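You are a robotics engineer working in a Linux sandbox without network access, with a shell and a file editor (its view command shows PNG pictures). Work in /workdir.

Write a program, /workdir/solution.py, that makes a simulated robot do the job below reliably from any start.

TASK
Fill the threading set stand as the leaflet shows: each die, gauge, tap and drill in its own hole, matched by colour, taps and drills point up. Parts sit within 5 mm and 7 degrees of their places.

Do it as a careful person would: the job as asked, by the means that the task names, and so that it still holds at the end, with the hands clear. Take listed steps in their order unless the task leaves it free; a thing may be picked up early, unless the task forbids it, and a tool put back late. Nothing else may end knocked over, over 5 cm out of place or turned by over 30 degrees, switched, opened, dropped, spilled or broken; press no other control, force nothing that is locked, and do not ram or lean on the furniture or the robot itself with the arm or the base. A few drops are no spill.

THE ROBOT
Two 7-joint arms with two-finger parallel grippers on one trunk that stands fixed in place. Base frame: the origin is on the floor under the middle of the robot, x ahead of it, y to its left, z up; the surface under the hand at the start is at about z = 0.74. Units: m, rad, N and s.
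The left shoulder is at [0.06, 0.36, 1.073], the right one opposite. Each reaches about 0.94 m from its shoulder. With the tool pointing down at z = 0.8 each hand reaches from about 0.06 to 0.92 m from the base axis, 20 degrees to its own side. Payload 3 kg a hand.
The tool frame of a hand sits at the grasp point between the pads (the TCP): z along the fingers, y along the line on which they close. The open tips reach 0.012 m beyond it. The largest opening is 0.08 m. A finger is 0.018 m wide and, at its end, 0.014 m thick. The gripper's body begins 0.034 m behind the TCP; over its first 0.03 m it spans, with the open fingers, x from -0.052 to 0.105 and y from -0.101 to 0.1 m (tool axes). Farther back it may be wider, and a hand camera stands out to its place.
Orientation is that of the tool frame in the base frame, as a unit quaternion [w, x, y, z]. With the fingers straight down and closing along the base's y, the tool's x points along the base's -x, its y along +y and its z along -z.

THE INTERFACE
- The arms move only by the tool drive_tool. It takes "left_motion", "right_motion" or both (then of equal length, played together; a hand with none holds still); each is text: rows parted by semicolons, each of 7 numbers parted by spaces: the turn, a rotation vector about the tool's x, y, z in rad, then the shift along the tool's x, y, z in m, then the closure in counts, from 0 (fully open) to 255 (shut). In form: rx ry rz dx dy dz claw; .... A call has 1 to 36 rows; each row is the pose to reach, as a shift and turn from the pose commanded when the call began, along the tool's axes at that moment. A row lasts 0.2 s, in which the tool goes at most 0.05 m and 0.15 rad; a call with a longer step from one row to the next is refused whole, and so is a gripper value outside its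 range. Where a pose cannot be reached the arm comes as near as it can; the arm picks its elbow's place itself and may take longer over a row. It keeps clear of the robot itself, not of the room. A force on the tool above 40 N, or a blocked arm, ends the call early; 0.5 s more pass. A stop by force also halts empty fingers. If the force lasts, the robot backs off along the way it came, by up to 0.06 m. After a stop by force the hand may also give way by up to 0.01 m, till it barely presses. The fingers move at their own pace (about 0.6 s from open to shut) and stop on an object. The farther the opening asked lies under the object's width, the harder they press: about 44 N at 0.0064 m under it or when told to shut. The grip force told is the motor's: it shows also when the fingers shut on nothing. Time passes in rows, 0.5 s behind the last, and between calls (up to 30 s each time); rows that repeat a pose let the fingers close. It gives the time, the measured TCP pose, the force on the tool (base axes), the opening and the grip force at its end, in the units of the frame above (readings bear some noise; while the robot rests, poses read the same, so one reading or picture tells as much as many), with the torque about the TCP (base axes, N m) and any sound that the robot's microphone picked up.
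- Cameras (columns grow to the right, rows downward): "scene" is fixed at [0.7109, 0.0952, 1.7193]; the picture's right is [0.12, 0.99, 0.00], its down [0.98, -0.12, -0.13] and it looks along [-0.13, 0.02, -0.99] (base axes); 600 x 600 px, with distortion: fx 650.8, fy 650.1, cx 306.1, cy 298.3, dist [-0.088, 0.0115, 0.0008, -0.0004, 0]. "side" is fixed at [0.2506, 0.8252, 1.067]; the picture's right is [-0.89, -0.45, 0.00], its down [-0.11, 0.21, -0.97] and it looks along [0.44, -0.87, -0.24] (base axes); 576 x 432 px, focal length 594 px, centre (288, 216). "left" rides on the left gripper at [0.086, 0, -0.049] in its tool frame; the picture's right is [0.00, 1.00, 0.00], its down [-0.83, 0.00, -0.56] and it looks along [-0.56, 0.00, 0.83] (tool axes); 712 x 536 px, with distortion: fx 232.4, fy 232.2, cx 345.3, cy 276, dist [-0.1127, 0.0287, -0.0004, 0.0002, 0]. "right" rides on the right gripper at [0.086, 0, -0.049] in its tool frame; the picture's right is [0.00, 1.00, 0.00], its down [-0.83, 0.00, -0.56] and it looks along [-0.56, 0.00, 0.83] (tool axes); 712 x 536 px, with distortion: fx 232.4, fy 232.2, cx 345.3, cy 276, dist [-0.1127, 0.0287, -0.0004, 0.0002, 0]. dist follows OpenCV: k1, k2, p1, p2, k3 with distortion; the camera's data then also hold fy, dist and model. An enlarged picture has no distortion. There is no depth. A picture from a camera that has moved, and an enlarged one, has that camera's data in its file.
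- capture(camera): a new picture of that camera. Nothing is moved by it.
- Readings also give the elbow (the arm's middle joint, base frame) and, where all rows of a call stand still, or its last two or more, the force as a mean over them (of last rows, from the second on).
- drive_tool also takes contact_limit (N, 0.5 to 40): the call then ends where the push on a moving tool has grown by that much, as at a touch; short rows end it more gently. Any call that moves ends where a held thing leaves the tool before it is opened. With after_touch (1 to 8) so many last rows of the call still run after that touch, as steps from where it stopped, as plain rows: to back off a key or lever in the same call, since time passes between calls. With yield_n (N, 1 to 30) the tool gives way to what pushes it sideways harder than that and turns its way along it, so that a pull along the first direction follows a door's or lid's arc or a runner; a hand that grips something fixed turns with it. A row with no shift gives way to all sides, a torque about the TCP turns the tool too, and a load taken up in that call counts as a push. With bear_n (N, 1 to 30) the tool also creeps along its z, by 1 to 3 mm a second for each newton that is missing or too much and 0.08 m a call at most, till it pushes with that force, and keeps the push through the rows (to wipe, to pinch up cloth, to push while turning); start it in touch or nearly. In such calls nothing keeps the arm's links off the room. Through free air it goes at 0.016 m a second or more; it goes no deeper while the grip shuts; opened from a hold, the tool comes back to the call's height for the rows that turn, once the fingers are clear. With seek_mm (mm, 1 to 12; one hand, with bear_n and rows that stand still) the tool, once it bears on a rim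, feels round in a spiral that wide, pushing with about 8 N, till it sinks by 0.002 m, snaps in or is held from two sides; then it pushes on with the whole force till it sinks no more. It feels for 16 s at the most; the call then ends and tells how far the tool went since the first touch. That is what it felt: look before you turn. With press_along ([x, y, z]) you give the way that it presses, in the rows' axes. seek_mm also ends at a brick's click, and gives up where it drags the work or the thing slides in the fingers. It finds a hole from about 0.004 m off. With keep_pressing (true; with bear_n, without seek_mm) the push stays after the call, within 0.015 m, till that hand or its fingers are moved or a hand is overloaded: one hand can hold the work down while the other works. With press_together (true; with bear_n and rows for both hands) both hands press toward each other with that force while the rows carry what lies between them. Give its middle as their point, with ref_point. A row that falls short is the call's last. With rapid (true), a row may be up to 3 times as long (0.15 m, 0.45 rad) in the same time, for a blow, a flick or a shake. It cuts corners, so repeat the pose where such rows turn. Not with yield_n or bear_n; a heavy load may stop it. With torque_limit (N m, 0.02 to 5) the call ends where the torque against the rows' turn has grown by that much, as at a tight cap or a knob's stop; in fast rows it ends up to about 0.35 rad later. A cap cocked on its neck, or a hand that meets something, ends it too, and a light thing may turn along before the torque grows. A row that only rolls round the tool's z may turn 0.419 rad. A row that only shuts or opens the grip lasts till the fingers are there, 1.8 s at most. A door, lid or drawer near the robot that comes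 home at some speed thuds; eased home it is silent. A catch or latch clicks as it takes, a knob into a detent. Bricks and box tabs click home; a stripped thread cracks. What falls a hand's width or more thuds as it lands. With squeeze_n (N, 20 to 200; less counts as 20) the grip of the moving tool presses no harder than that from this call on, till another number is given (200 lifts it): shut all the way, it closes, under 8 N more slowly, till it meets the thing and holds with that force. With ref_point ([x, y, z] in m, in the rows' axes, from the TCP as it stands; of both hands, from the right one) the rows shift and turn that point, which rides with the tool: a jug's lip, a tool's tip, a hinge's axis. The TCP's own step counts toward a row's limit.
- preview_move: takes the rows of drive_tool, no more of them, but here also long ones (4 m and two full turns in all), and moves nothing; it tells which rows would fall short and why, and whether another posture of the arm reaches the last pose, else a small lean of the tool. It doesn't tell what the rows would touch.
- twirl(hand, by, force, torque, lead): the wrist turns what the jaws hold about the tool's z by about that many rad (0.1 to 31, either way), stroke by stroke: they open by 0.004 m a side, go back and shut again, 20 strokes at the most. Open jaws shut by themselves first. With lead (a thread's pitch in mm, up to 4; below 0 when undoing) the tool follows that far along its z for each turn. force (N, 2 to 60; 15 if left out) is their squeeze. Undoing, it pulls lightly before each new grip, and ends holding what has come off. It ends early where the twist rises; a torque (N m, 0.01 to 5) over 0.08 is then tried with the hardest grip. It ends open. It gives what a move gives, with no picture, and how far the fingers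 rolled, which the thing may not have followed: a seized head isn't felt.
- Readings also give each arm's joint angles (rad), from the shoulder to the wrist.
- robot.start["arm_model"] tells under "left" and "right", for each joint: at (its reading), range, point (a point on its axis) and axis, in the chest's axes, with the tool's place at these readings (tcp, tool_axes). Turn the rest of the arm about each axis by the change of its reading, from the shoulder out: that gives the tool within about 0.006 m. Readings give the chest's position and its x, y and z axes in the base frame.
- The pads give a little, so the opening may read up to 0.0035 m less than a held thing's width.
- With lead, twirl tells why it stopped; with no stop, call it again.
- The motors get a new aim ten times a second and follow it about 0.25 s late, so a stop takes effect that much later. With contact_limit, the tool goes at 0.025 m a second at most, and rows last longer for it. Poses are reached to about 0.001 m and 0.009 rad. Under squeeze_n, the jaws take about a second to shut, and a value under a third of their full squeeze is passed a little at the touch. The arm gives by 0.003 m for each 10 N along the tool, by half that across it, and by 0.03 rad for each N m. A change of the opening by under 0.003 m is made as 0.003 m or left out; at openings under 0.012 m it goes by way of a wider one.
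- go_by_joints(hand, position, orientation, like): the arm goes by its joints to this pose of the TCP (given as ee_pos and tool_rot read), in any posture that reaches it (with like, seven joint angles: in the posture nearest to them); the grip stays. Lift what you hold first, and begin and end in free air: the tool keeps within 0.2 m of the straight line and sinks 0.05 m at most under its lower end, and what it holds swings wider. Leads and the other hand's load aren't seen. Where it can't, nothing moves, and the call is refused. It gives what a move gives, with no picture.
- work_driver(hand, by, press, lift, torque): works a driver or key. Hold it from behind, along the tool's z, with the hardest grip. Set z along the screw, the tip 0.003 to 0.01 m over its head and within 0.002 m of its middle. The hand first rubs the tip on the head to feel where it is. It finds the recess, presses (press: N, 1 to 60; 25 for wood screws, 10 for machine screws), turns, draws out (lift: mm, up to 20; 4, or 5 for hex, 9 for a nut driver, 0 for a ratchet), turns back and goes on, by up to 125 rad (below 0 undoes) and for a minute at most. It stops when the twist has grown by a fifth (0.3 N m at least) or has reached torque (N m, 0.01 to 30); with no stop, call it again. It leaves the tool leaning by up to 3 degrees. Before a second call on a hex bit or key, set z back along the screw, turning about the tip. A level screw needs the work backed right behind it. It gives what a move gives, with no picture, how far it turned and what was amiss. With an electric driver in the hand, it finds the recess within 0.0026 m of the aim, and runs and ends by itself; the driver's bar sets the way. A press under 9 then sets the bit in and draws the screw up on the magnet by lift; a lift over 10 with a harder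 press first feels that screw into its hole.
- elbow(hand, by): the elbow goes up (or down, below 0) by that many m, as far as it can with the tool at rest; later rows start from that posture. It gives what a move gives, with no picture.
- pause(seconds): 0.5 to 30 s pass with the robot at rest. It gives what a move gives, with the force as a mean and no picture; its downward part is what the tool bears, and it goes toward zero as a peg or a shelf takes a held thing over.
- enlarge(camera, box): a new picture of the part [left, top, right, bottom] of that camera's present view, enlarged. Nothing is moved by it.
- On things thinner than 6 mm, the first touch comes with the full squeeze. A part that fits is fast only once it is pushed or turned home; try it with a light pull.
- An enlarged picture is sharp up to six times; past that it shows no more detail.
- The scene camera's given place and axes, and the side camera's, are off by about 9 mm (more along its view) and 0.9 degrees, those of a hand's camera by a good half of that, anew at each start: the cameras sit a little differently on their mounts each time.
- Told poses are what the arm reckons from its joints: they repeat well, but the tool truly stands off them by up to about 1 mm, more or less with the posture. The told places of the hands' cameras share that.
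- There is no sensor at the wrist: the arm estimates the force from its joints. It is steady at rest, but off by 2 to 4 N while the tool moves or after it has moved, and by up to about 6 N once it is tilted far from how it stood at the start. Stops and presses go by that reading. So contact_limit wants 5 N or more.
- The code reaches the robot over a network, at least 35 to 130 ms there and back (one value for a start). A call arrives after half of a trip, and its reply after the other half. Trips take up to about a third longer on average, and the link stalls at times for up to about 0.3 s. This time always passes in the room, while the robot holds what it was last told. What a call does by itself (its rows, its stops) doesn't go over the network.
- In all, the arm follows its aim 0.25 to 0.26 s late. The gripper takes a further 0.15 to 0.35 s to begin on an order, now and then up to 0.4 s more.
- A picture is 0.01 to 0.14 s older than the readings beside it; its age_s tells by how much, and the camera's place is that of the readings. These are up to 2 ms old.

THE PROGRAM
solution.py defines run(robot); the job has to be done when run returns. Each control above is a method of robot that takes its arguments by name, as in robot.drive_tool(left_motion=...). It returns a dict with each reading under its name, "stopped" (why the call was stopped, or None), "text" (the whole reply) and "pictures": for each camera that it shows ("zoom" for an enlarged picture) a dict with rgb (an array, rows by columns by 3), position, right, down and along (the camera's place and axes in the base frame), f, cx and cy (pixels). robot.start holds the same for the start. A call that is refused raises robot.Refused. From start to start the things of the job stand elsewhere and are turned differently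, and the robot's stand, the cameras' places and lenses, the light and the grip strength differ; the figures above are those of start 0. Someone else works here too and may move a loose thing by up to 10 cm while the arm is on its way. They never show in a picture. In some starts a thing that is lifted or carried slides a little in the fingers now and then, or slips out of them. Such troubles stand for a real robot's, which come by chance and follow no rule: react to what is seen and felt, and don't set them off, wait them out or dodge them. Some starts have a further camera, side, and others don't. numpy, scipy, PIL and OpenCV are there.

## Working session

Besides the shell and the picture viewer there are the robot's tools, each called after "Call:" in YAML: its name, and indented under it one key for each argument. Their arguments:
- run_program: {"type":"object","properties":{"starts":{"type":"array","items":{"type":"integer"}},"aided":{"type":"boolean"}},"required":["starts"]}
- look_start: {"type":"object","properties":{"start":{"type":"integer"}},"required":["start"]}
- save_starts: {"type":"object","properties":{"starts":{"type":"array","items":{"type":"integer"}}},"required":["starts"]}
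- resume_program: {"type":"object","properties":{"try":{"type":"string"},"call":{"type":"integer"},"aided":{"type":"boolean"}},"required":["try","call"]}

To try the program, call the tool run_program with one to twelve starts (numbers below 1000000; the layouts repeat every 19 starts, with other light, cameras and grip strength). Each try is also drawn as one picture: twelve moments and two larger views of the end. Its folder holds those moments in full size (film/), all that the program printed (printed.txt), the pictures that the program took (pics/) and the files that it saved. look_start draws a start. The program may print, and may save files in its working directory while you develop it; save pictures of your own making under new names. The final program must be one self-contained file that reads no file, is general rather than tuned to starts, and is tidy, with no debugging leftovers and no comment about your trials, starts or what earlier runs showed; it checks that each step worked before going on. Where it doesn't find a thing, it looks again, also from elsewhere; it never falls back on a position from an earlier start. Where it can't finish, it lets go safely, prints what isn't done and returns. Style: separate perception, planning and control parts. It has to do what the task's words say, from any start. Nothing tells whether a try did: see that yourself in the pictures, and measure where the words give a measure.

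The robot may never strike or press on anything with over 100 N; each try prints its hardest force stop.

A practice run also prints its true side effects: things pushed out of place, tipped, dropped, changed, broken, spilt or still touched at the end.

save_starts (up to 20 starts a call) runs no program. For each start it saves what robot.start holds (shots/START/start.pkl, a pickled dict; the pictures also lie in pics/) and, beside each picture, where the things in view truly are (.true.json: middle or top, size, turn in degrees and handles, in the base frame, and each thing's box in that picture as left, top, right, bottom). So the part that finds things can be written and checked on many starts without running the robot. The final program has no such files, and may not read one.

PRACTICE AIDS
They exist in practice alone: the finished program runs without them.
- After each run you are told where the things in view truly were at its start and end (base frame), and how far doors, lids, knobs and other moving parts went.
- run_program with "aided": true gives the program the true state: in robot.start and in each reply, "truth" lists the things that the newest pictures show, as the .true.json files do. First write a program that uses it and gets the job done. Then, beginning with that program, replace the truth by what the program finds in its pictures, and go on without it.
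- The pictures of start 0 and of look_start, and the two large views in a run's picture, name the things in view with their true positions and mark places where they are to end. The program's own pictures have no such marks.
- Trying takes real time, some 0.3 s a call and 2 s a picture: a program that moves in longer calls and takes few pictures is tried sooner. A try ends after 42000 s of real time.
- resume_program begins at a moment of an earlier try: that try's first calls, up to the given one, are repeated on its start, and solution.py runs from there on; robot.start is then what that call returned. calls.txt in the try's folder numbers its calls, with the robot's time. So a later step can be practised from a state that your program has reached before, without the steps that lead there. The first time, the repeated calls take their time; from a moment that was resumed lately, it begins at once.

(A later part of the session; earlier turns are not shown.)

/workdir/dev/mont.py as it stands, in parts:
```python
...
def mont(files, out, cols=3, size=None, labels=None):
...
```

Call:
run_program:
  starts: [168,169,171,174,182,189]

```text
start 168: the program ran to its end; ended at 598 s after 695 calls; force stops 0; side effects: none; picture: runs/031_start168/film.png
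truly, at the start (base frame, m): threading set stand middle [0.659, 0.07, 0.758], turned -12.0 degrees; yellow-banded round die middle [0.472, -0.122, 0.77], turned -101.0 degrees; thread plug gauge middle [0.657, 0.232, 0.779], turned -90.0 degrees; yellow-banded thread tap middle [0.639, -0.18, 0.78], turned -101.0 degrees; yellow-banded drill bit middle [0.773, 0.233, 0.798], turned -90.0 degrees; blue-banded round die middle [0.599, 0.258, 0.771], turned -90.0 degrees; thread plug gauge middle [0.582, -0.169, 0.781], turned -101.0 degrees; blue-banded thread tap middle [0.714, 0.285, 0.784], turned -90.0 degrees; blue-banded drill bit middle [0.705, -0.139, 0.802], turned -101.0 degrees; red-banded round die middle [0.541, 0.258, 0.773], turned -90.0 degrees; thread plug gauge middle [0.591, -0.118, 0.783], turned -101.0 degrees; red-banded thread tap middle [0.715, 0.233, 0.788], turned -90.0 degrees; red-banded drill bit middle [0.696, -0.19, 0.81], turned -101.0 degrees; green-banded round die middle [0.529, -0.133, 0.775], turned -101.0 degrees; thread plug gauge middle [0.746, 0.351, 0.779], turned -40.0 degrees; green-banded thread tap middle [0.648, -0.129, 0.795], turned -101.0 degrees
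truly, at the end (base frame, m): threading set stand middle [0.659, 0.07, 0.758], turned -12.0 degrees; yellow-banded round die middle [0.564, 0.037, 0.776], turned -61.0 degrees; thread plug gauge middle [0.574, 0.087, 0.789], turned -133.0 degrees; yellow-banded thread tap middle [0.581, 0.123, 0.79], turned -76.0 degrees; yellow-banded drill bit middle [0.589, 0.16, 0.808], turned -90.0 degrees; blue-banded round die middle [0.619, 0.026, 0.776], turned -80.0 degrees; thread plug gauge middle [0.631, 0.074, 0.791], turned -40.0 degrees; blue-banded thread tap middle [0.638, 0.111, 0.794], turned -147.0 degrees; blue-banded drill bit middle [0.646, 0.147, 0.812], turned -1.0 degrees; red-banded round die middle [0.677, 0.013, 0.778], turned -90.0 degrees; thread plug gauge middle [0.687, 0.062, 0.793], turned -114.0 degrees; red-banded thread tap middle [0.695, 0.099, 0.798], turned -12.0 degrees; red-banded drill bit middle [0.703, 0.136, 0.82], turned -100.0 degrees; green-banded round die middle [0.733, 0.001, 0.78], turned 175.0 degrees; thread plug gauge middle [0.744, 0.05, 0.795], turned 125.0 degrees; green-banded thread tap middle [0.751, 0.088, 0.805], turned 174.0 degrees
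All parts are in their holes.

start 169: the program ran to its end; ended at 649 s after 696 calls; force stops 0; side effects: none; picture: runs/031_start169/film.png
truly, at the start (base frame, m): threading set stand middle [0.643, 0.107, 0.758], turned 174.0 degrees; yellow-banded round die middle [0.593, -0.135, 0.77], turned -92.0 degrees; thread plug gauge middle [0.701, 0.297, 0.779], turned -83.0 degrees; yellow-banded thread tap middle [0.766, -0.166, 0.78], turned -92.0 degrees; yellow-banded drill bit middle [0.816, 0.31, 0.798], turned -83.0 degrees; blue-banded round die middle [0.64, 0.316, 0.771], turned -83.0 degrees; thread plug gauge middle [0.708, -0.164, 0.781], turned -92.0 degrees; blue-banded thread tap middle [0.753, 0.355, 0.784], turned -83.0 degrees; blue-banded drill bit middle [0.825, -0.115, 0.802], turned -92.0 degrees; red-banded round die middle [0.583, 0.309, 0.773], turned -83.0 degrees; thread plug gauge middle [0.709, -0.112, 0.783], turned -92.0 degrees; red-banded thread tap middle [0.759, 0.304, 0.788], turned -83.0 degrees; red-banded drill bit middle [0.824, -0.167, 0.81], turned -92.0 degrees; green-banded round die middle [0.651, -0.136, 0.775], turned -92.0 degrees; thread plug gauge middle [0.695, 0.349, 0.785], turned -83.0 degrees; green-banded thread tap middle [0.767, -0.114, 0.795], turned -92.0 degrees
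truly, at the end (base frame, m): threading set stand middle [0.643, 0.107, 0.758], turned 174.0 degrees; yellow-banded round die middle [0.736, 0.15, 0.776], turned -102.0 degrees; thread plug gauge middle [0.729, 0.1, 0.789], turned -125.0 degrees; yellow-banded thread tap middle [0.725, 0.061, 0.79], turned -77.0 degrees; yellow-banded drill bit middle [0.721, 0.025, 0.808], turned -100.0 degrees; blue-banded round die middle [0.677, 0.156, 0.776], turned -168.0 degrees; thread plug gauge middle [0.672, 0.106, 0.791], turned -101.0 degrees; blue-banded thread tap middle [0.668, 0.068, 0.794], turned -157.0 degrees; blue-banded drill bit middle [0.664, 0.031, 0.812], turned 131.0 degrees; red-banded round die middle [0.62, 0.162, 0.778], turned -78.0 degrees; thread plug gauge middle [0.614, 0.112, 0.793], turned -125.0 degrees; red-banded thread tap middle [0.61, 0.074, 0.798], turned -160.0 degrees; red-banded drill bit middle [0.606, 0.038, 0.82], turned 170.0 degrees; green-banded round die middle [0.562, 0.168, 0.78], turned 13.0 degrees; thread plug gauge middle [0.557, 0.118, 0.795], turned -106.0 degrees; green-banded thread tap middle [0.552, 0.081, 0.805], turned -11.0 degrees
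All parts are in their holes.

start 171: the program ran to its end; ended at 662 s after 777 calls; force stops 0; side effects: none; picture: runs/031_start171/film.png
truly, at the start (base frame, m): threading set stand middle [0.662, 0.131, 0.758], turned 163.0 degrees; yellow-banded round die middle [0.491, -0.094, 0.77], turned -89.0 degrees; thread plug gauge middle [0.667, 0.296, 0.779], turned -90.0 degrees; yellow-banded thread tap middle [0.666, -0.118, 0.78], turned -89.0 degrees; yellow-banded drill bit middle [0.783, 0.296, 0.798], turned -90.0 degrees; blue-banded round die middle [0.609, 0.322, 0.771], turned -90.0 degrees; thread plug gauge middle [0.608, -0.119, 0.781], turned -89.0 degrees; blue-banded thread tap middle [0.725, 0.348, 0.784], turned -90.0 degrees; blue-banded drill bit middle [0.723, -0.065, 0.802], turned -89.0 degrees; red-banded round die middle [0.551, 0.322, 0.773], turned -90.0 degrees; thread plug gauge middle [0.607, -0.067, 0.783], turned -89.0 degrees; red-banded thread tap middle [0.725, 0.296, 0.788], turned -90.0 degrees; red-banded drill bit middle [0.724, -0.117, 0.81], turned -89.0 degrees; green-banded round die middle [0.549, -0.093, 0.775], turned -89.0 degrees; thread plug gauge middle [0.663, 0.395, 0.779], turned 135.0 degrees; green-banded thread tap middle [0.665, -0.066, 0.795], turned -89.0 degrees
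truly, at the end (base frame, m): threading set stand middle [0.662, 0.131, 0.758], turned 163.0 degrees; yellow-banded round die middle [0.762, 0.155, 0.776], turned -24.0 degrees; thread plug gauge middle [0.747, 0.107, 0.789], turned -126.0 degrees; yellow-banded thread tap middle [0.735, 0.071, 0.79], turned -99.0 degrees; yellow-banded drill bit middle [0.724, 0.036, 0.808], turned -98.0 degrees; blue-banded round die middle [0.706, 0.171, 0.776], turned -145.0 degrees; thread plug gauge middle [0.691, 0.124, 0.791], turned 0.0 degrees; blue-banded thread tap middle [0.68, 0.087, 0.794], turned -135.0 degrees; blue-banded drill bit middle [0.669, 0.052, 0.812], turned -78.0 degrees; red-banded round die middle [0.651, 0.189, 0.778], turned -70.0 degrees; thread plug gauge middle [0.635, 0.141, 0.793], turned -5.0 degrees; red-banded thread tap middle [0.624, 0.105, 0.798], turned -162.0 degrees; red-banded drill bit middle [0.613, 0.069, 0.82], turned -67.0 degrees; green-banded round die middle [0.594, 0.205, 0.78], turned 41.0 degrees; thread plug gauge middle [0.58, 0.158, 0.795], turned -1.0 degrees; green-banded thread tap middle [0.569, 0.122, 0.805], turned -29.0 degrees
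green drill: it is no longer in the fingers
All parts are in their holes.

start 174: the program ran to its end; ended at 681 s after 723 calls; force stops 0; side effects: none; picture: runs/031_start174/film.png
truly, at the start (base frame, m): threading set stand middle [0.779, 0.131, 0.758], turned 87.0 degrees; yellow-banded round die middle [0.554, -0.094, 0.77], turned -95.0 degrees; thread plug gauge middle [0.767, 0.296, 0.779], turned -90.0 degrees; yellow-banded thread tap middle [0.725, -0.134, 0.78], turned -95.0 degrees; yellow-banded drill bit middle [0.883, 0.296, 0.798], turned -90.0 degrees; blue-banded round die middle [0.709, 0.322, 0.771], turned -90.0 degrees; thread plug gauge middle [0.667, -0.13, 0.781], turned -95.0 degrees; blue-banded thread tap middle [0.825, 0.348, 0.784], turned -90.0 degrees; blue-banded drill bit middle [0.787, -0.087, 0.802], turned -95.0 degrees; red-banded round die middle [0.651, 0.322, 0.773], turned -90.0 degrees; thread plug gauge middle [0.672, -0.078, 0.783], turned -95.0 degrees; red-banded thread tap middle [0.825, 0.296, 0.788], turned -90.0 degrees; red-banded drill bit middle [0.783, -0.139, 0.81], turned -95.0 degrees; green-banded round die middle [0.612, -0.099, 0.775], turned -95.0 degrees; thread plug gauge middle [0.777, 0.426, 0.75], turned 8.0 degrees; green-banded thread tap middle [0.729, -0.083, 0.795], turned -95.0 degrees
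truly, at the end (base frame, m): threading set stand middle [0.779, 0.131, 0.758], turned 87.0 degrees; yellow-banded round die middle [0.827, 0.042, 0.776], turned -160.0 degrees; thread plug gauge middle [0.777, 0.044, 0.789], turned -115.0 degrees; yellow-banded thread tap middle [0.739, 0.046, 0.79], turned -150.0 degrees; yellow-banded drill bit middle [0.702, 0.048, 0.808], turned 4.0 degrees; blue-banded round die middle [0.83, 0.1, 0.776], turned 170.0 degrees; thread plug gauge middle [0.78, 0.102, 0.791], turned -65.0 degrees; blue-banded thread tap middle [0.742, 0.104, 0.794], turned -50.0 degrees; blue-banded drill bit middle [0.705, 0.106, 0.812], turned -114.0 degrees; red-banded round die middle [0.833, 0.157, 0.778], turned 125.0 degrees; thread plug gauge middle [0.782, 0.16, 0.793], turned -1.0 degrees; red-banded thread tap middle [0.745, 0.162, 0.798], turned -80.0 degrees; red-banded drill bit middle [0.708, 0.164, 0.82], turned -114.0 degrees; green-banded round die middle [0.835, 0.216, 0.78], turned -70.0 degrees; thread plug gauge middle [0.786, 0.218, 0.795], turned -120.0 degrees; green-banded thread tap middle [0.748, 0.22, 0.805], turned 95.0 degrees
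All parts are in their holes.

start 182: the program ran to its end; ended at 642 s after 712 calls; force stops 0; side effects: none; picture: runs/031_start182/film.png
truly, at the start (base frame, m): threading set stand middle [0.761, -0.037, 0.758], turned -82.0 degrees; yellow-banded round die middle [0.623, -0.253, 0.77], turned -101.0 degrees; thread plug gauge middle [0.759, 0.137, 0.779], turned -91.0 degrees; yellow-banded thread tap middle [0.788, -0.313, 0.78], turned -101.0 degrees; yellow-banded drill bit middle [0.875, 0.134, 0.798], turned -91.0 degrees; blue-banded round die middle [0.701, 0.164, 0.771], turned -91.0 degrees; thread plug gauge middle [0.731, -0.302, 0.781], turned -101.0 degrees; blue-banded thread tap middle [0.818, 0.187, 0.784], turned -91.0 degrees; blue-banded drill bit middle [0.855, -0.274, 0.802], turned -101.0 degrees; red-banded round die middle [0.643, 0.165, 0.773], turned -91.0 degrees; thread plug gauge middle [0.741, -0.251, 0.783], turned -101.0 degrees; red-banded thread tap middle [0.817, 0.135, 0.788], turned -91.0 degrees; red-banded drill bit middle [0.845, -0.325, 0.81], turned -101.0 degrees; green-banded round die middle [0.679, -0.265, 0.775], turned -101.0 degrees; thread plug gauge middle [0.744, 0.25, 0.779], turned -123.0 degrees; green-banded thread tap middle [0.798, -0.262, 0.795], turned -101.0 degrees
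truly, at the end (base frame, m): threading set stand middle [0.761, -0.037, 0.758], turned -82.0 degrees; yellow-banded round die middle [0.697, 0.041, 0.776], turned -71.0 degrees; thread plug gauge middle [0.748, 0.049, 0.789], turned -132.0 degrees; yellow-banded thread tap middle [0.785, 0.054, 0.79], turned -60.0 degrees; yellow-banded drill bit middle [0.821, 0.059, 0.808], turned -136.0 degrees; blue-banded round die middle [0.706, -0.016, 0.776], turned -112.0 degrees; thread plug gauge middle [0.755, -0.009, 0.791], turned -51.0 degrees; blue-banded thread tap middle [0.793, -0.004, 0.794], turned -60.0 degrees; blue-banded drill bit middle [0.83, 0.002, 0.812], turned -11.0 degrees; red-banded round die middle [0.713, -0.073, 0.778], turned 109.0 degrees; thread plug gauge middle [0.764, -0.066, 0.793], turned -115.0 degrees; red-banded thread tap middle [0.801, -0.061, 0.798], turned -81.0 degrees; red-banded drill bit middle [0.837, -0.056, 0.82], turned -120.0 degrees; green-banded round die middle [0.722, -0.131, 0.78], turned -2.0 degrees; thread plug gauge middle [0.771, -0.124, 0.795], turned 154.0 degrees; green-banded thread tap middle [0.809, -0.118, 0.805], turned -71.0 degrees
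All parts are in their holes.

start 189: the program ran to its end; ended at 904 s after 956 calls; force stops 0; side effects: none; picture: runs/031_start189/film.png
truly, at the start (base frame, m): threading set stand middle [0.789, 0.063, 0.758], turned -102.0 degrees; yellow-banded round die middle [0.612, -0.148, 0.77], turned -93.0 degrees; thread plug gauge middle [0.762, 0.239, 0.779], turned -90.0 degrees; yellow-banded thread tap middle [0.785, -0.183, 0.78], turned -93.0 degrees; yellow-banded drill bit middle [0.878, 0.239, 0.798], turned -90.0 degrees; blue-banded round die middle [0.704, 0.266, 0.771], turned -90.0 degrees; thread plug gauge middle [0.727, -0.18, 0.781], turned -93.0 degrees; blue-banded thread tap middle [0.82, 0.291, 0.784], turned -90.0 degrees; blue-banded drill bit middle [0.846, -0.134, 0.802], turned -93.0 degrees; red-banded round die middle [0.646, 0.266, 0.773], turned -90.0 degrees; thread plug gauge middle [0.73, -0.128, 0.783], turned -93.0 degrees; red-banded thread tap middle [0.82, 0.239, 0.788], turned -90.0 degrees; red-banded drill bit middle [0.843, -0.186, 0.81], turned -93.0 degrees; green-banded round die middle [0.67, -0.151, 0.775], turned -93.0 degrees; thread plug gauge middle [0.777, 0.351, 0.779], turned -14.0 degrees; green-banded thread tap middle [0.788, -0.131, 0.795], turned -93.0 degrees
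truly, at the end (base frame, m): threading set stand middle [0.789, 0.063, 0.758], turned -102.0 degrees; yellow-banded round die middle [0.756, 0.159, 0.776], turned -167.0 degrees; thread plug gauge middle [0.805, 0.148, 0.789], turned -70.0 degrees; yellow-banded thread tap middle [0.842, 0.141, 0.79], turned -90.0 degrees; yellow-banded drill bit middle [0.878, 0.133, 0.808], turned -80.0 degrees; blue-banded round die middle [0.745, 0.102, 0.776], turned -98.0 degrees; thread plug gauge middle [0.793, 0.092, 0.791], turned -127.0 degrees; blue-banded thread tap middle [0.83, 0.085, 0.794], turned -74.0 degrees; blue-banded drill bit middle [0.866, 0.076, 0.812], turned -128.0 degrees; red-banded round die middle [0.733, 0.045, 0.778], turned -25.0 degrees; thread plug gauge middle [0.782, 0.035, 0.793], turned -40.0 degrees; red-banded thread tap middle [0.818, 0.027, 0.798], turned -109.0 degrees; red-banded drill bit middle [0.855, 0.02, 0.82], turned -127.0 degrees; green-banded round die middle [0.72, -0.011, 0.78], turned 177.0 degrees; thread plug gauge middle [0.769, -0.021, 0.795], turned -10.0 degrees; green-banded thread tap middle [0.807, -0.029, 0.805], turned -30.0 degrees
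blue die: it is not where it was seen
yellow die: it is no longer in the fingers
All parts are in their holes.
```

```bash
cd /workdir; ls -d runs/03*; ls runs/030_start161 runs/030_start161/film 2>/dev/null; cmp solution.py dev/final_a.py && echo same; cat dev/mont.py
```

```text
runs/030_start161
runs/030_start162
runs/030_start164
runs/030_start165
runs/030_start166
runs/030_start167
runs/031_start168
runs/031_start169
runs/031_start171
runs/031_start174
runs/031_start182
runs/031_start189
runs/030_start161:
calls.txt
film
film.png
pics
printed.txt
solution.py

runs/030_start161/film:
00_0s.png
01_12s.png
02_77s.png
03_99s.png
04_128s.png
05_186s.png
06_232s.png
07_323s.png
08_400s.png
09_496s.png
10_617s.png
11_668s.png
same
import sys, cv2, numpy as np
def mont(files, out, cols=3, size=None, labels=None):
    ims=[cv2.imread(f) if isinstance(f,str) else f for f in files]
    H=max(i.shape[0] for i in ims); W=max(i.shape[1] for i in ims)
    if size: 
        k=size/W; ims=[cv2.resize(i,None,fx=k,fy=k,interpolation=cv2.INTER_AREA) for i in ims]
        H=max(i.shape[0] for i in ims); W=max(i.shape[1] for i in ims)
    rows=(len(ims)+cols-1)//cols
    o=np.zeros((rows*H,cols*W,3),np.uint8)
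    for k,i in enumerate(ims):
        y,x=k//cols*H,k%cols*W
        o[y:y+i.shape[0],x:x+i.shape[1]]=i
        lab = labels[k] if labels else (files[k].split('/')[-1][:-4] if isinstance(files[k],str) else str(k))
        cv2.putText(o,lab,(x+4,y+16),0,0.5,(255,0,255),1)
    cv2.imwrite(out,o)
if __name__=='__main__':
    mont(sys.argv[4:],sys.argv[1],int(sys.argv[2]),int(sys.argv[3]) or None)
```

View /workdir/runs/031_start171/film.png

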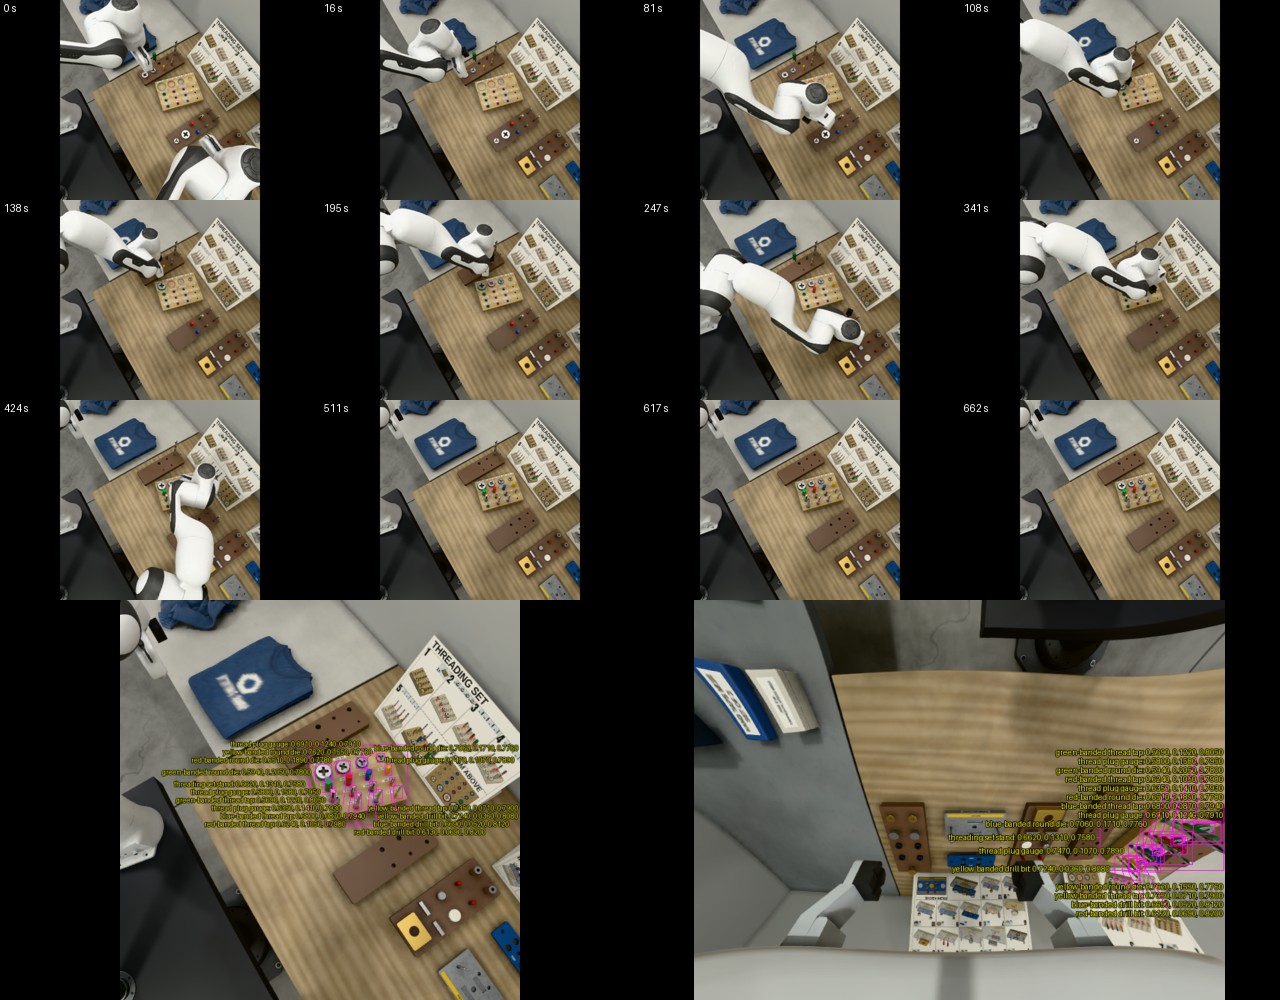

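```bash
cd /workdir; cat runs/031_start171/printed.txt; for d in runs/03*; do echo $d $(ls $d/pics/*.png | wc -l) $(ls $d/pics/*.png | tail -4 | xargs -n1 basename); cmp $d/solution.py solution.py; done; python3 -c "
import cv2
print(cv2.imread('runs/031_start171/film.png').shape, cv2.imread('runs/031_start171/film/'+sorted(__import__('os').listdir('runs/031_start171/film'))[-1]).shape)"
```

```text
green drill: it is no longer in the fingers
All parts are in their holes.
runs/030_start161 403 730_zoom.png 731_zoom.png 732_zoom.png 733_zoom.png
runs/030_start162 566 958_zoom.png 959_zoom.png 960_zoom.png 961_zoom.png
runs/030_start164 407 736_zoom.png 737_zoom.png 738_zoom.png 739_zoom.png
runs/030_start165 698 989_left.png 990_zoom.png 995_right.png 996_zoom.png
runs/030_start166 405 741_zoom.png 742_zoom.png 743_zoom.png 744_zoom.png
runs/030_start167 493 859_zoom.png 860_zoom.png 861_zoom.png 862_zoom.png
runs/031_start168 406 732_zoom.png 733_zoom.png 734_zoom.png 735_zoom.png
runs/031_start169 403 734_zoom.png 735_zoom.png 736_zoom.png 737_zoom.png
runs/031_start171 473 815_zoom.png 816_zoom.png 817_zoom.png 818_zoom.png
runs/031_start174 420 762_zoom.png 763_zoom.png 764_zoom.png 765_zoom.png
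runs/031_start182 418 750_zoom.png 751_zoom.png 752_zoom.png 753_zoom.png
runs/031_start189 575 996_zoom.png 997_zoom.png 998_zoom.png 999_zoom.png
(1000, 1280, 3) (400, 640, 3)
```

```bash
cd /workdir; tail -30 runs/031_start171/calls.txt | cut -c1-200; python3 - <<'E'
import sys,glob,cv2
sys.path.insert(0,'dev')
from mont import mont
fs=sorted(glob.glob('runs/031_start171/pics/*.png'))[-12:]
mont(fs,'/tmp/e171.png',4,400)
E
```

```text
748 639.8 s capture
749 640.0 s enlarge
750 640.1 s enlarge
751 640.2 s enlarge
752 640.2 s enlarge
753 642.8 s drive_tool
754 642.9 s capture
755 643.0 s enlarge
756 643.2 s enlarge
757 643.3 s enlarge
758 643.3 s enlarge
759 643.4 s enlarge
760 645.8 s drive_tool
761 645.8 s capture
762 646.0 s enlarge
763 646.1 s enlarge
764 646.2 s enlarge
765 646.3 s enlarge
766 646.4 s enlarge
767 649.2 s drive_tool
768 649.2 s capture
769 649.4 s enlarge
770 649.5 s enlarge
771 649.6 s enlarge
772 649.7 s enlarge
773 649.8 s enlarge
774 649.8 s enlarge
775 649.9 s enlarge
776 660.8 s drive_tool
777 662.4 s go_by_joints
```

View /tmp/e171.png

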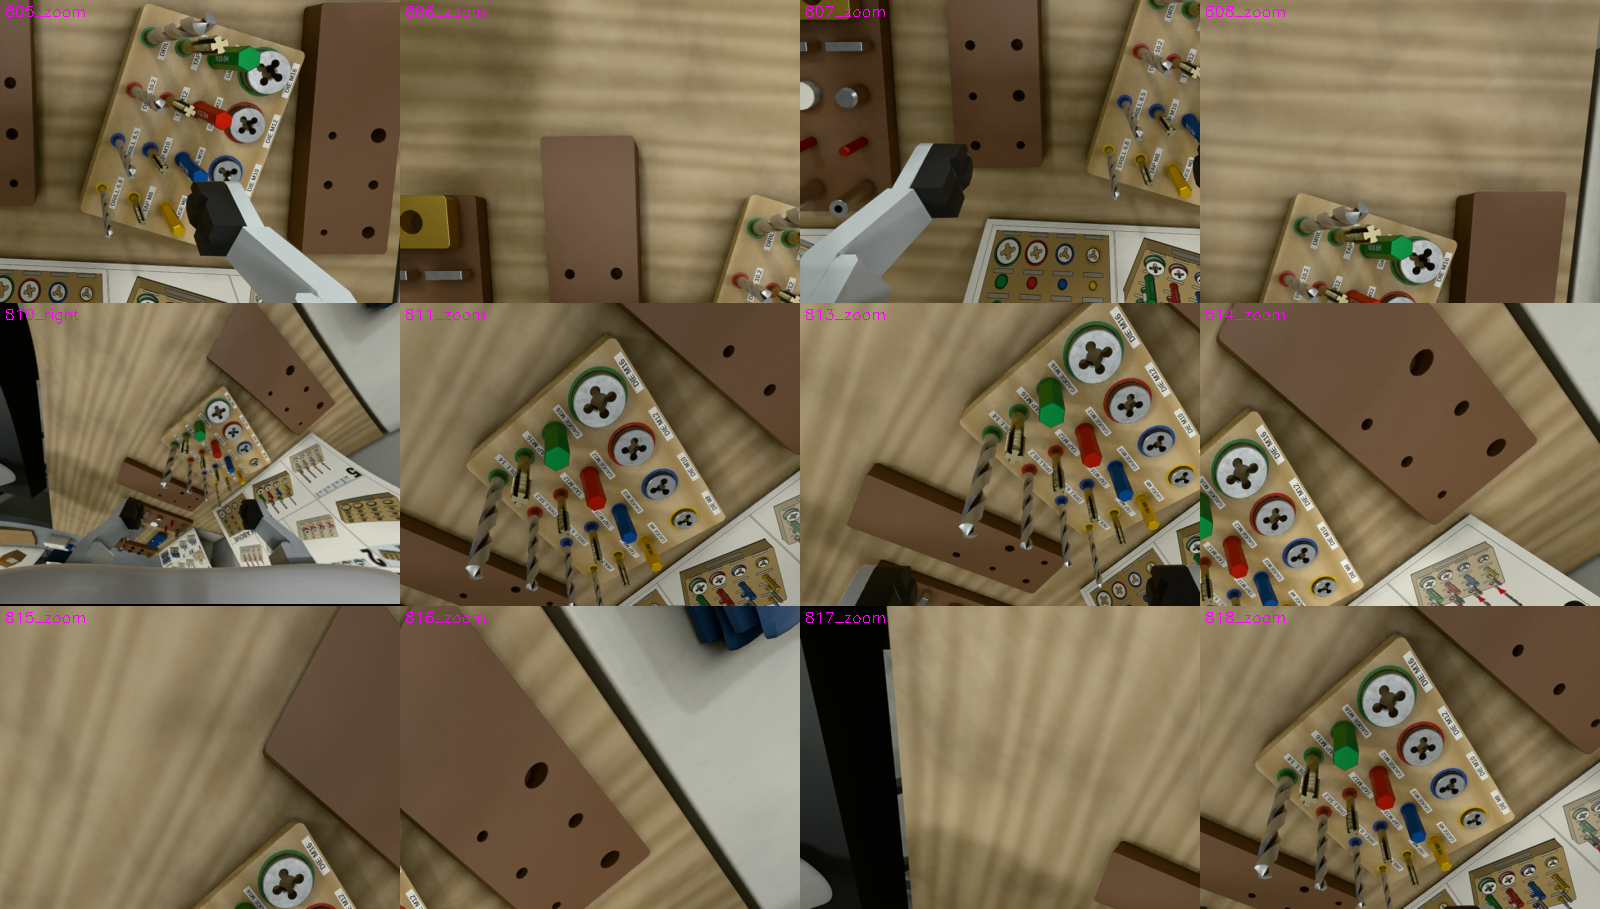

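```bash
cd /workdir; cat runs/031_start171/pics/818_zoom.json; echo; for d in runs/03*; do echo "== $d"; cat $d/printed.txt; done; python3 - <<'E'
import sys,glob,cv2,numpy as np
sys.path.insert(0,'dev')
from mont import mont
ims=[];labs=[]
for d in sorted(glob.glob('runs/03*')):
    fs=sorted(glob.glob(d+'/pics/*_zoom.png'), key=lambda f:int(f.split('/')[-1].split('_')[0]))[-9:]
    best=None
    for f in fs:
        im=cv2.imread(f); h=cv2.cvtColor(im,cv2.COLOR_BGR2HSV)
        m=(h[...,0]>45)&(h[...,0]<90)&(h[...,1]>110)&(h[...,2]>40)
        ys,xs=np.nonzero(m)
        if len(xs)<50: continue
        c=np.hypot(np.median(xs)/im.shape[1]-.5,np.median(ys)/im.shape[0]-.45)
        s=c-0.00001*len(xs)
        if best is None or s<best[0]: best=(s,f)
    ims.append(best[1]); labs.append(d[-3:]+' '+best[1].split('/')[-1])
mont(ims[:6],'/tmp/ea.png',3,620,labs[:6]); mont(ims[6:],'/tmp/eb.png',3,620,labs[6:])
print(labs)
E
```

```text
{"position": [0.5156, 0.2329, 1.0511], "right": [0.8375, 0.5465, 0.0023], "down": [0.4519, -0.6947, 0.5596], "along": [0.3074, -0.4676, -0.8288], "f": 532.4, "cx": 234.1, "cy": 359.6, "age_s": 0.028}
== runs/030_start161
All parts are in their holes.
== runs/030_start162
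blue die: it is no longer in the fingers
red die: it is no longer in the fingers
All parts are in their holes.
== runs/030_start164
All parts are in their holes.
== runs/030_start165
blue die: it is no longer in the fingers
red die: it is not where it was seen
green gauge: it is no longer in the fingers
All parts are in their holes.
== runs/030_start166
All parts are in their holes.
== runs/030_start167
red die: it is not where it was seen
All parts are in their holes.
== runs/031_start168
All parts are in their holes.
== runs/031_start169
All parts are in their holes.
== runs/031_start171
green drill: it is no longer in the fingers
All parts are in their holes.
== runs/031_start174
All parts are in their holes.
== runs/031_start182
All parts are in their holes.
== runs/031_start189
blue die: it is not where it was seen
yellow die: it is no longer in the fingers
All parts are in their holes.
['161 724_zoom.png', '162 951_zoom.png', '164 735_zoom.png', '165 1128_zoom.png', '166 740_zoom.png', '167 854_zoom.png', '168 725_zoom.png', '169 733_zoom.png', '171 811_zoom.png', '174 760_zoom.png', '182 744_zoom.png', '189 992_zoom.png']
```

View /tmp/ea.png

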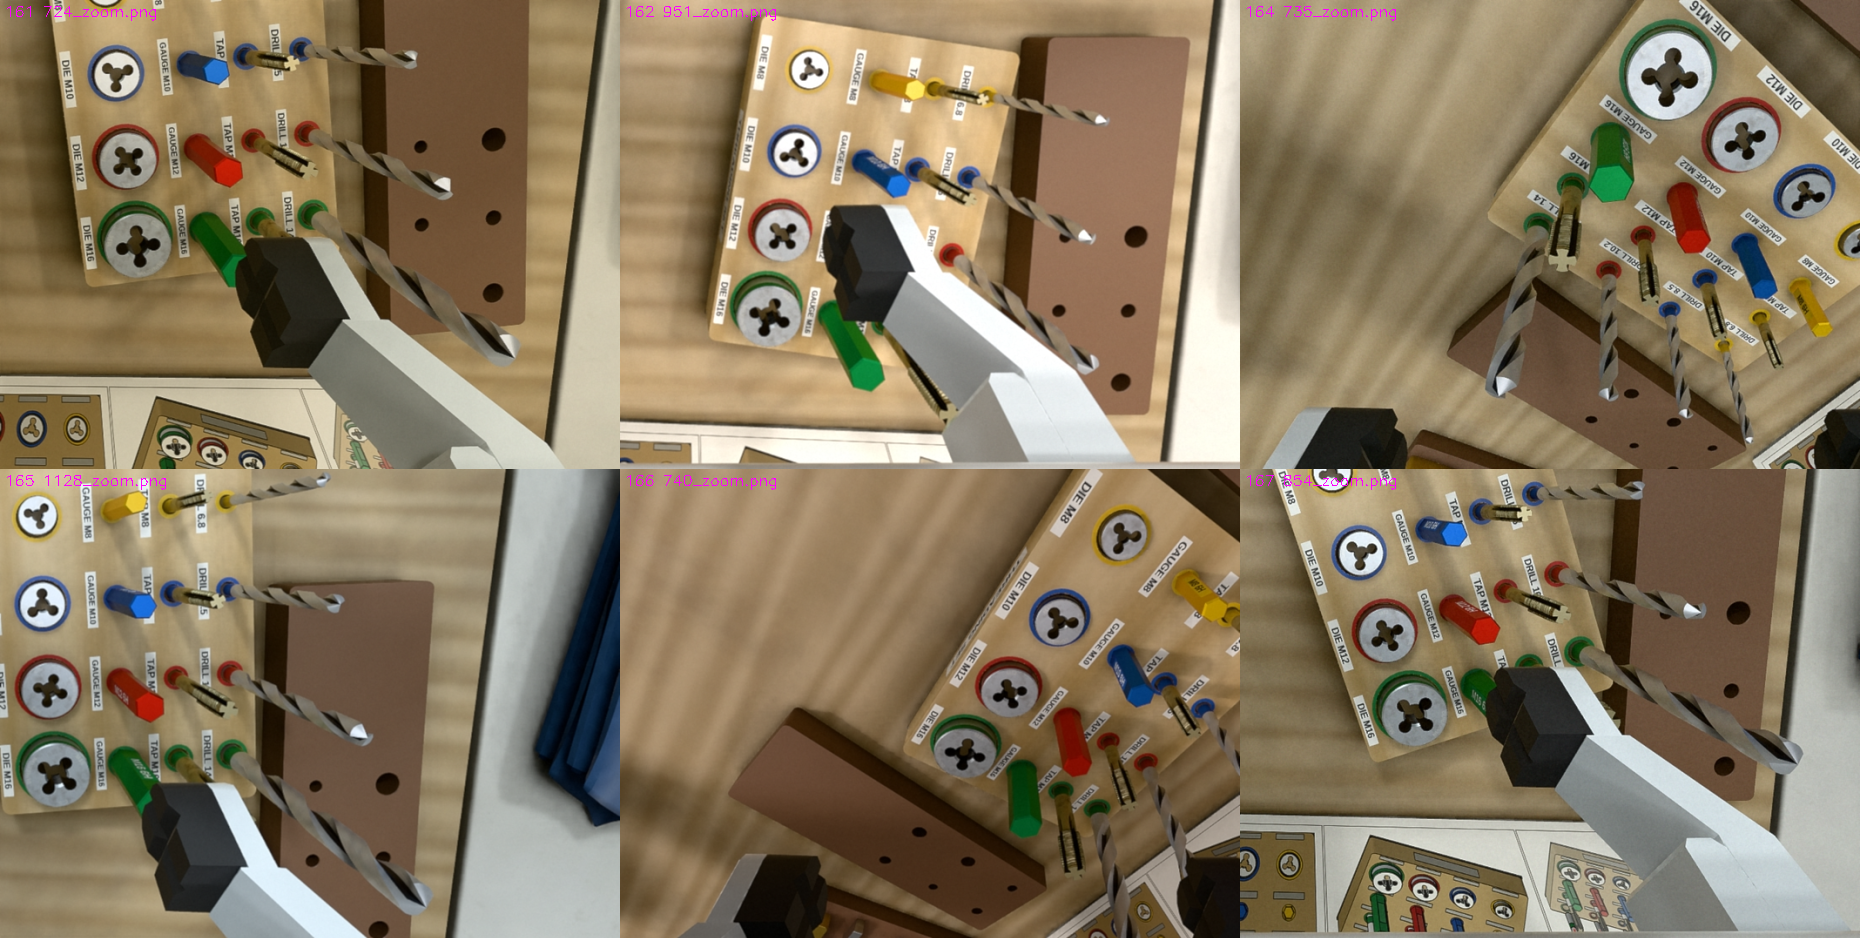

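View /tmp/eb.png

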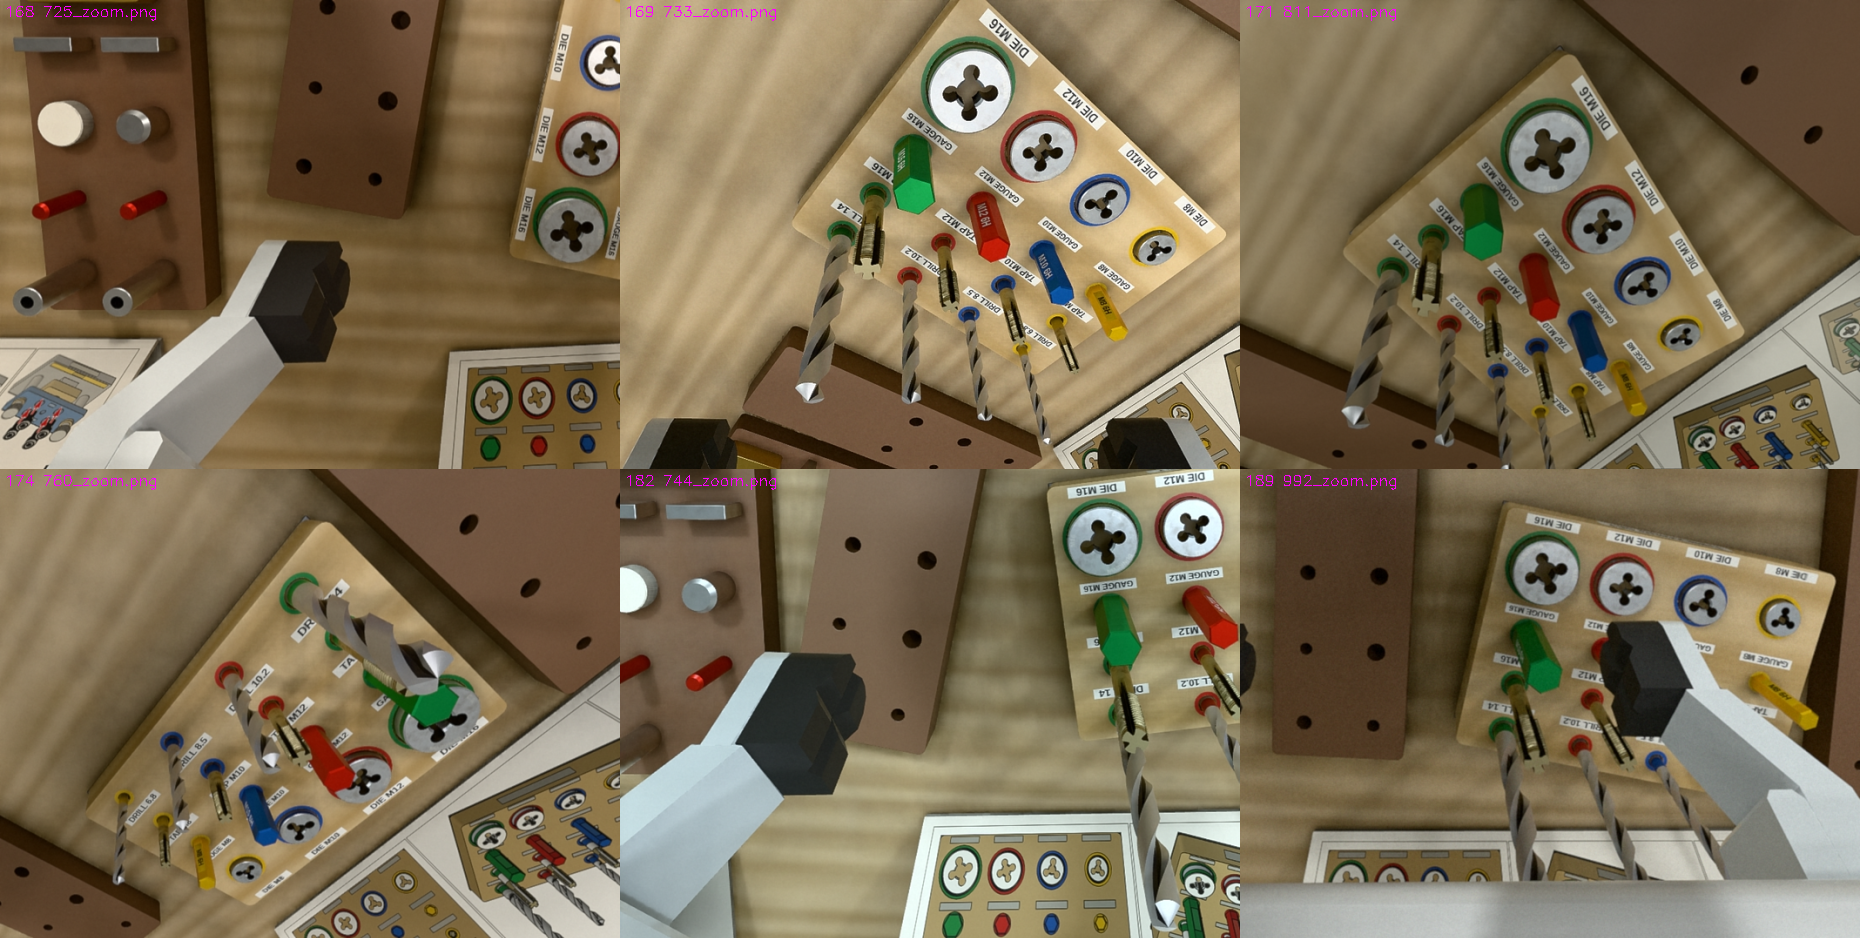

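```bash
cd /workdir; python3 - <<'E'
import sys,glob,cv2,numpy as np
sys.path.insert(0,'dev')
from mont import mont
ims=[];labs=[]
for d in ['runs/030_start162','runs/030_start166','runs/031_start168','runs/031_start189']:
    fs=sorted(glob.glob(d+'/pics/*.png'), key=lambda f:int(f.split('/')[-1].split('_')[0]))
    k=max(i for i,f in enumerate(fs) if 'left' in f or 'right' in f)
    sel=[fs[k],fs[k+1],fs[k+2],fs[-1]]
    ims+=sel; labs+=[d[-3:]+' '+f.split('/')[-1] for f in sel]
mont(ims,'/tmp/ec.png',4,480,labs)
E
```

```text
(no output)
```

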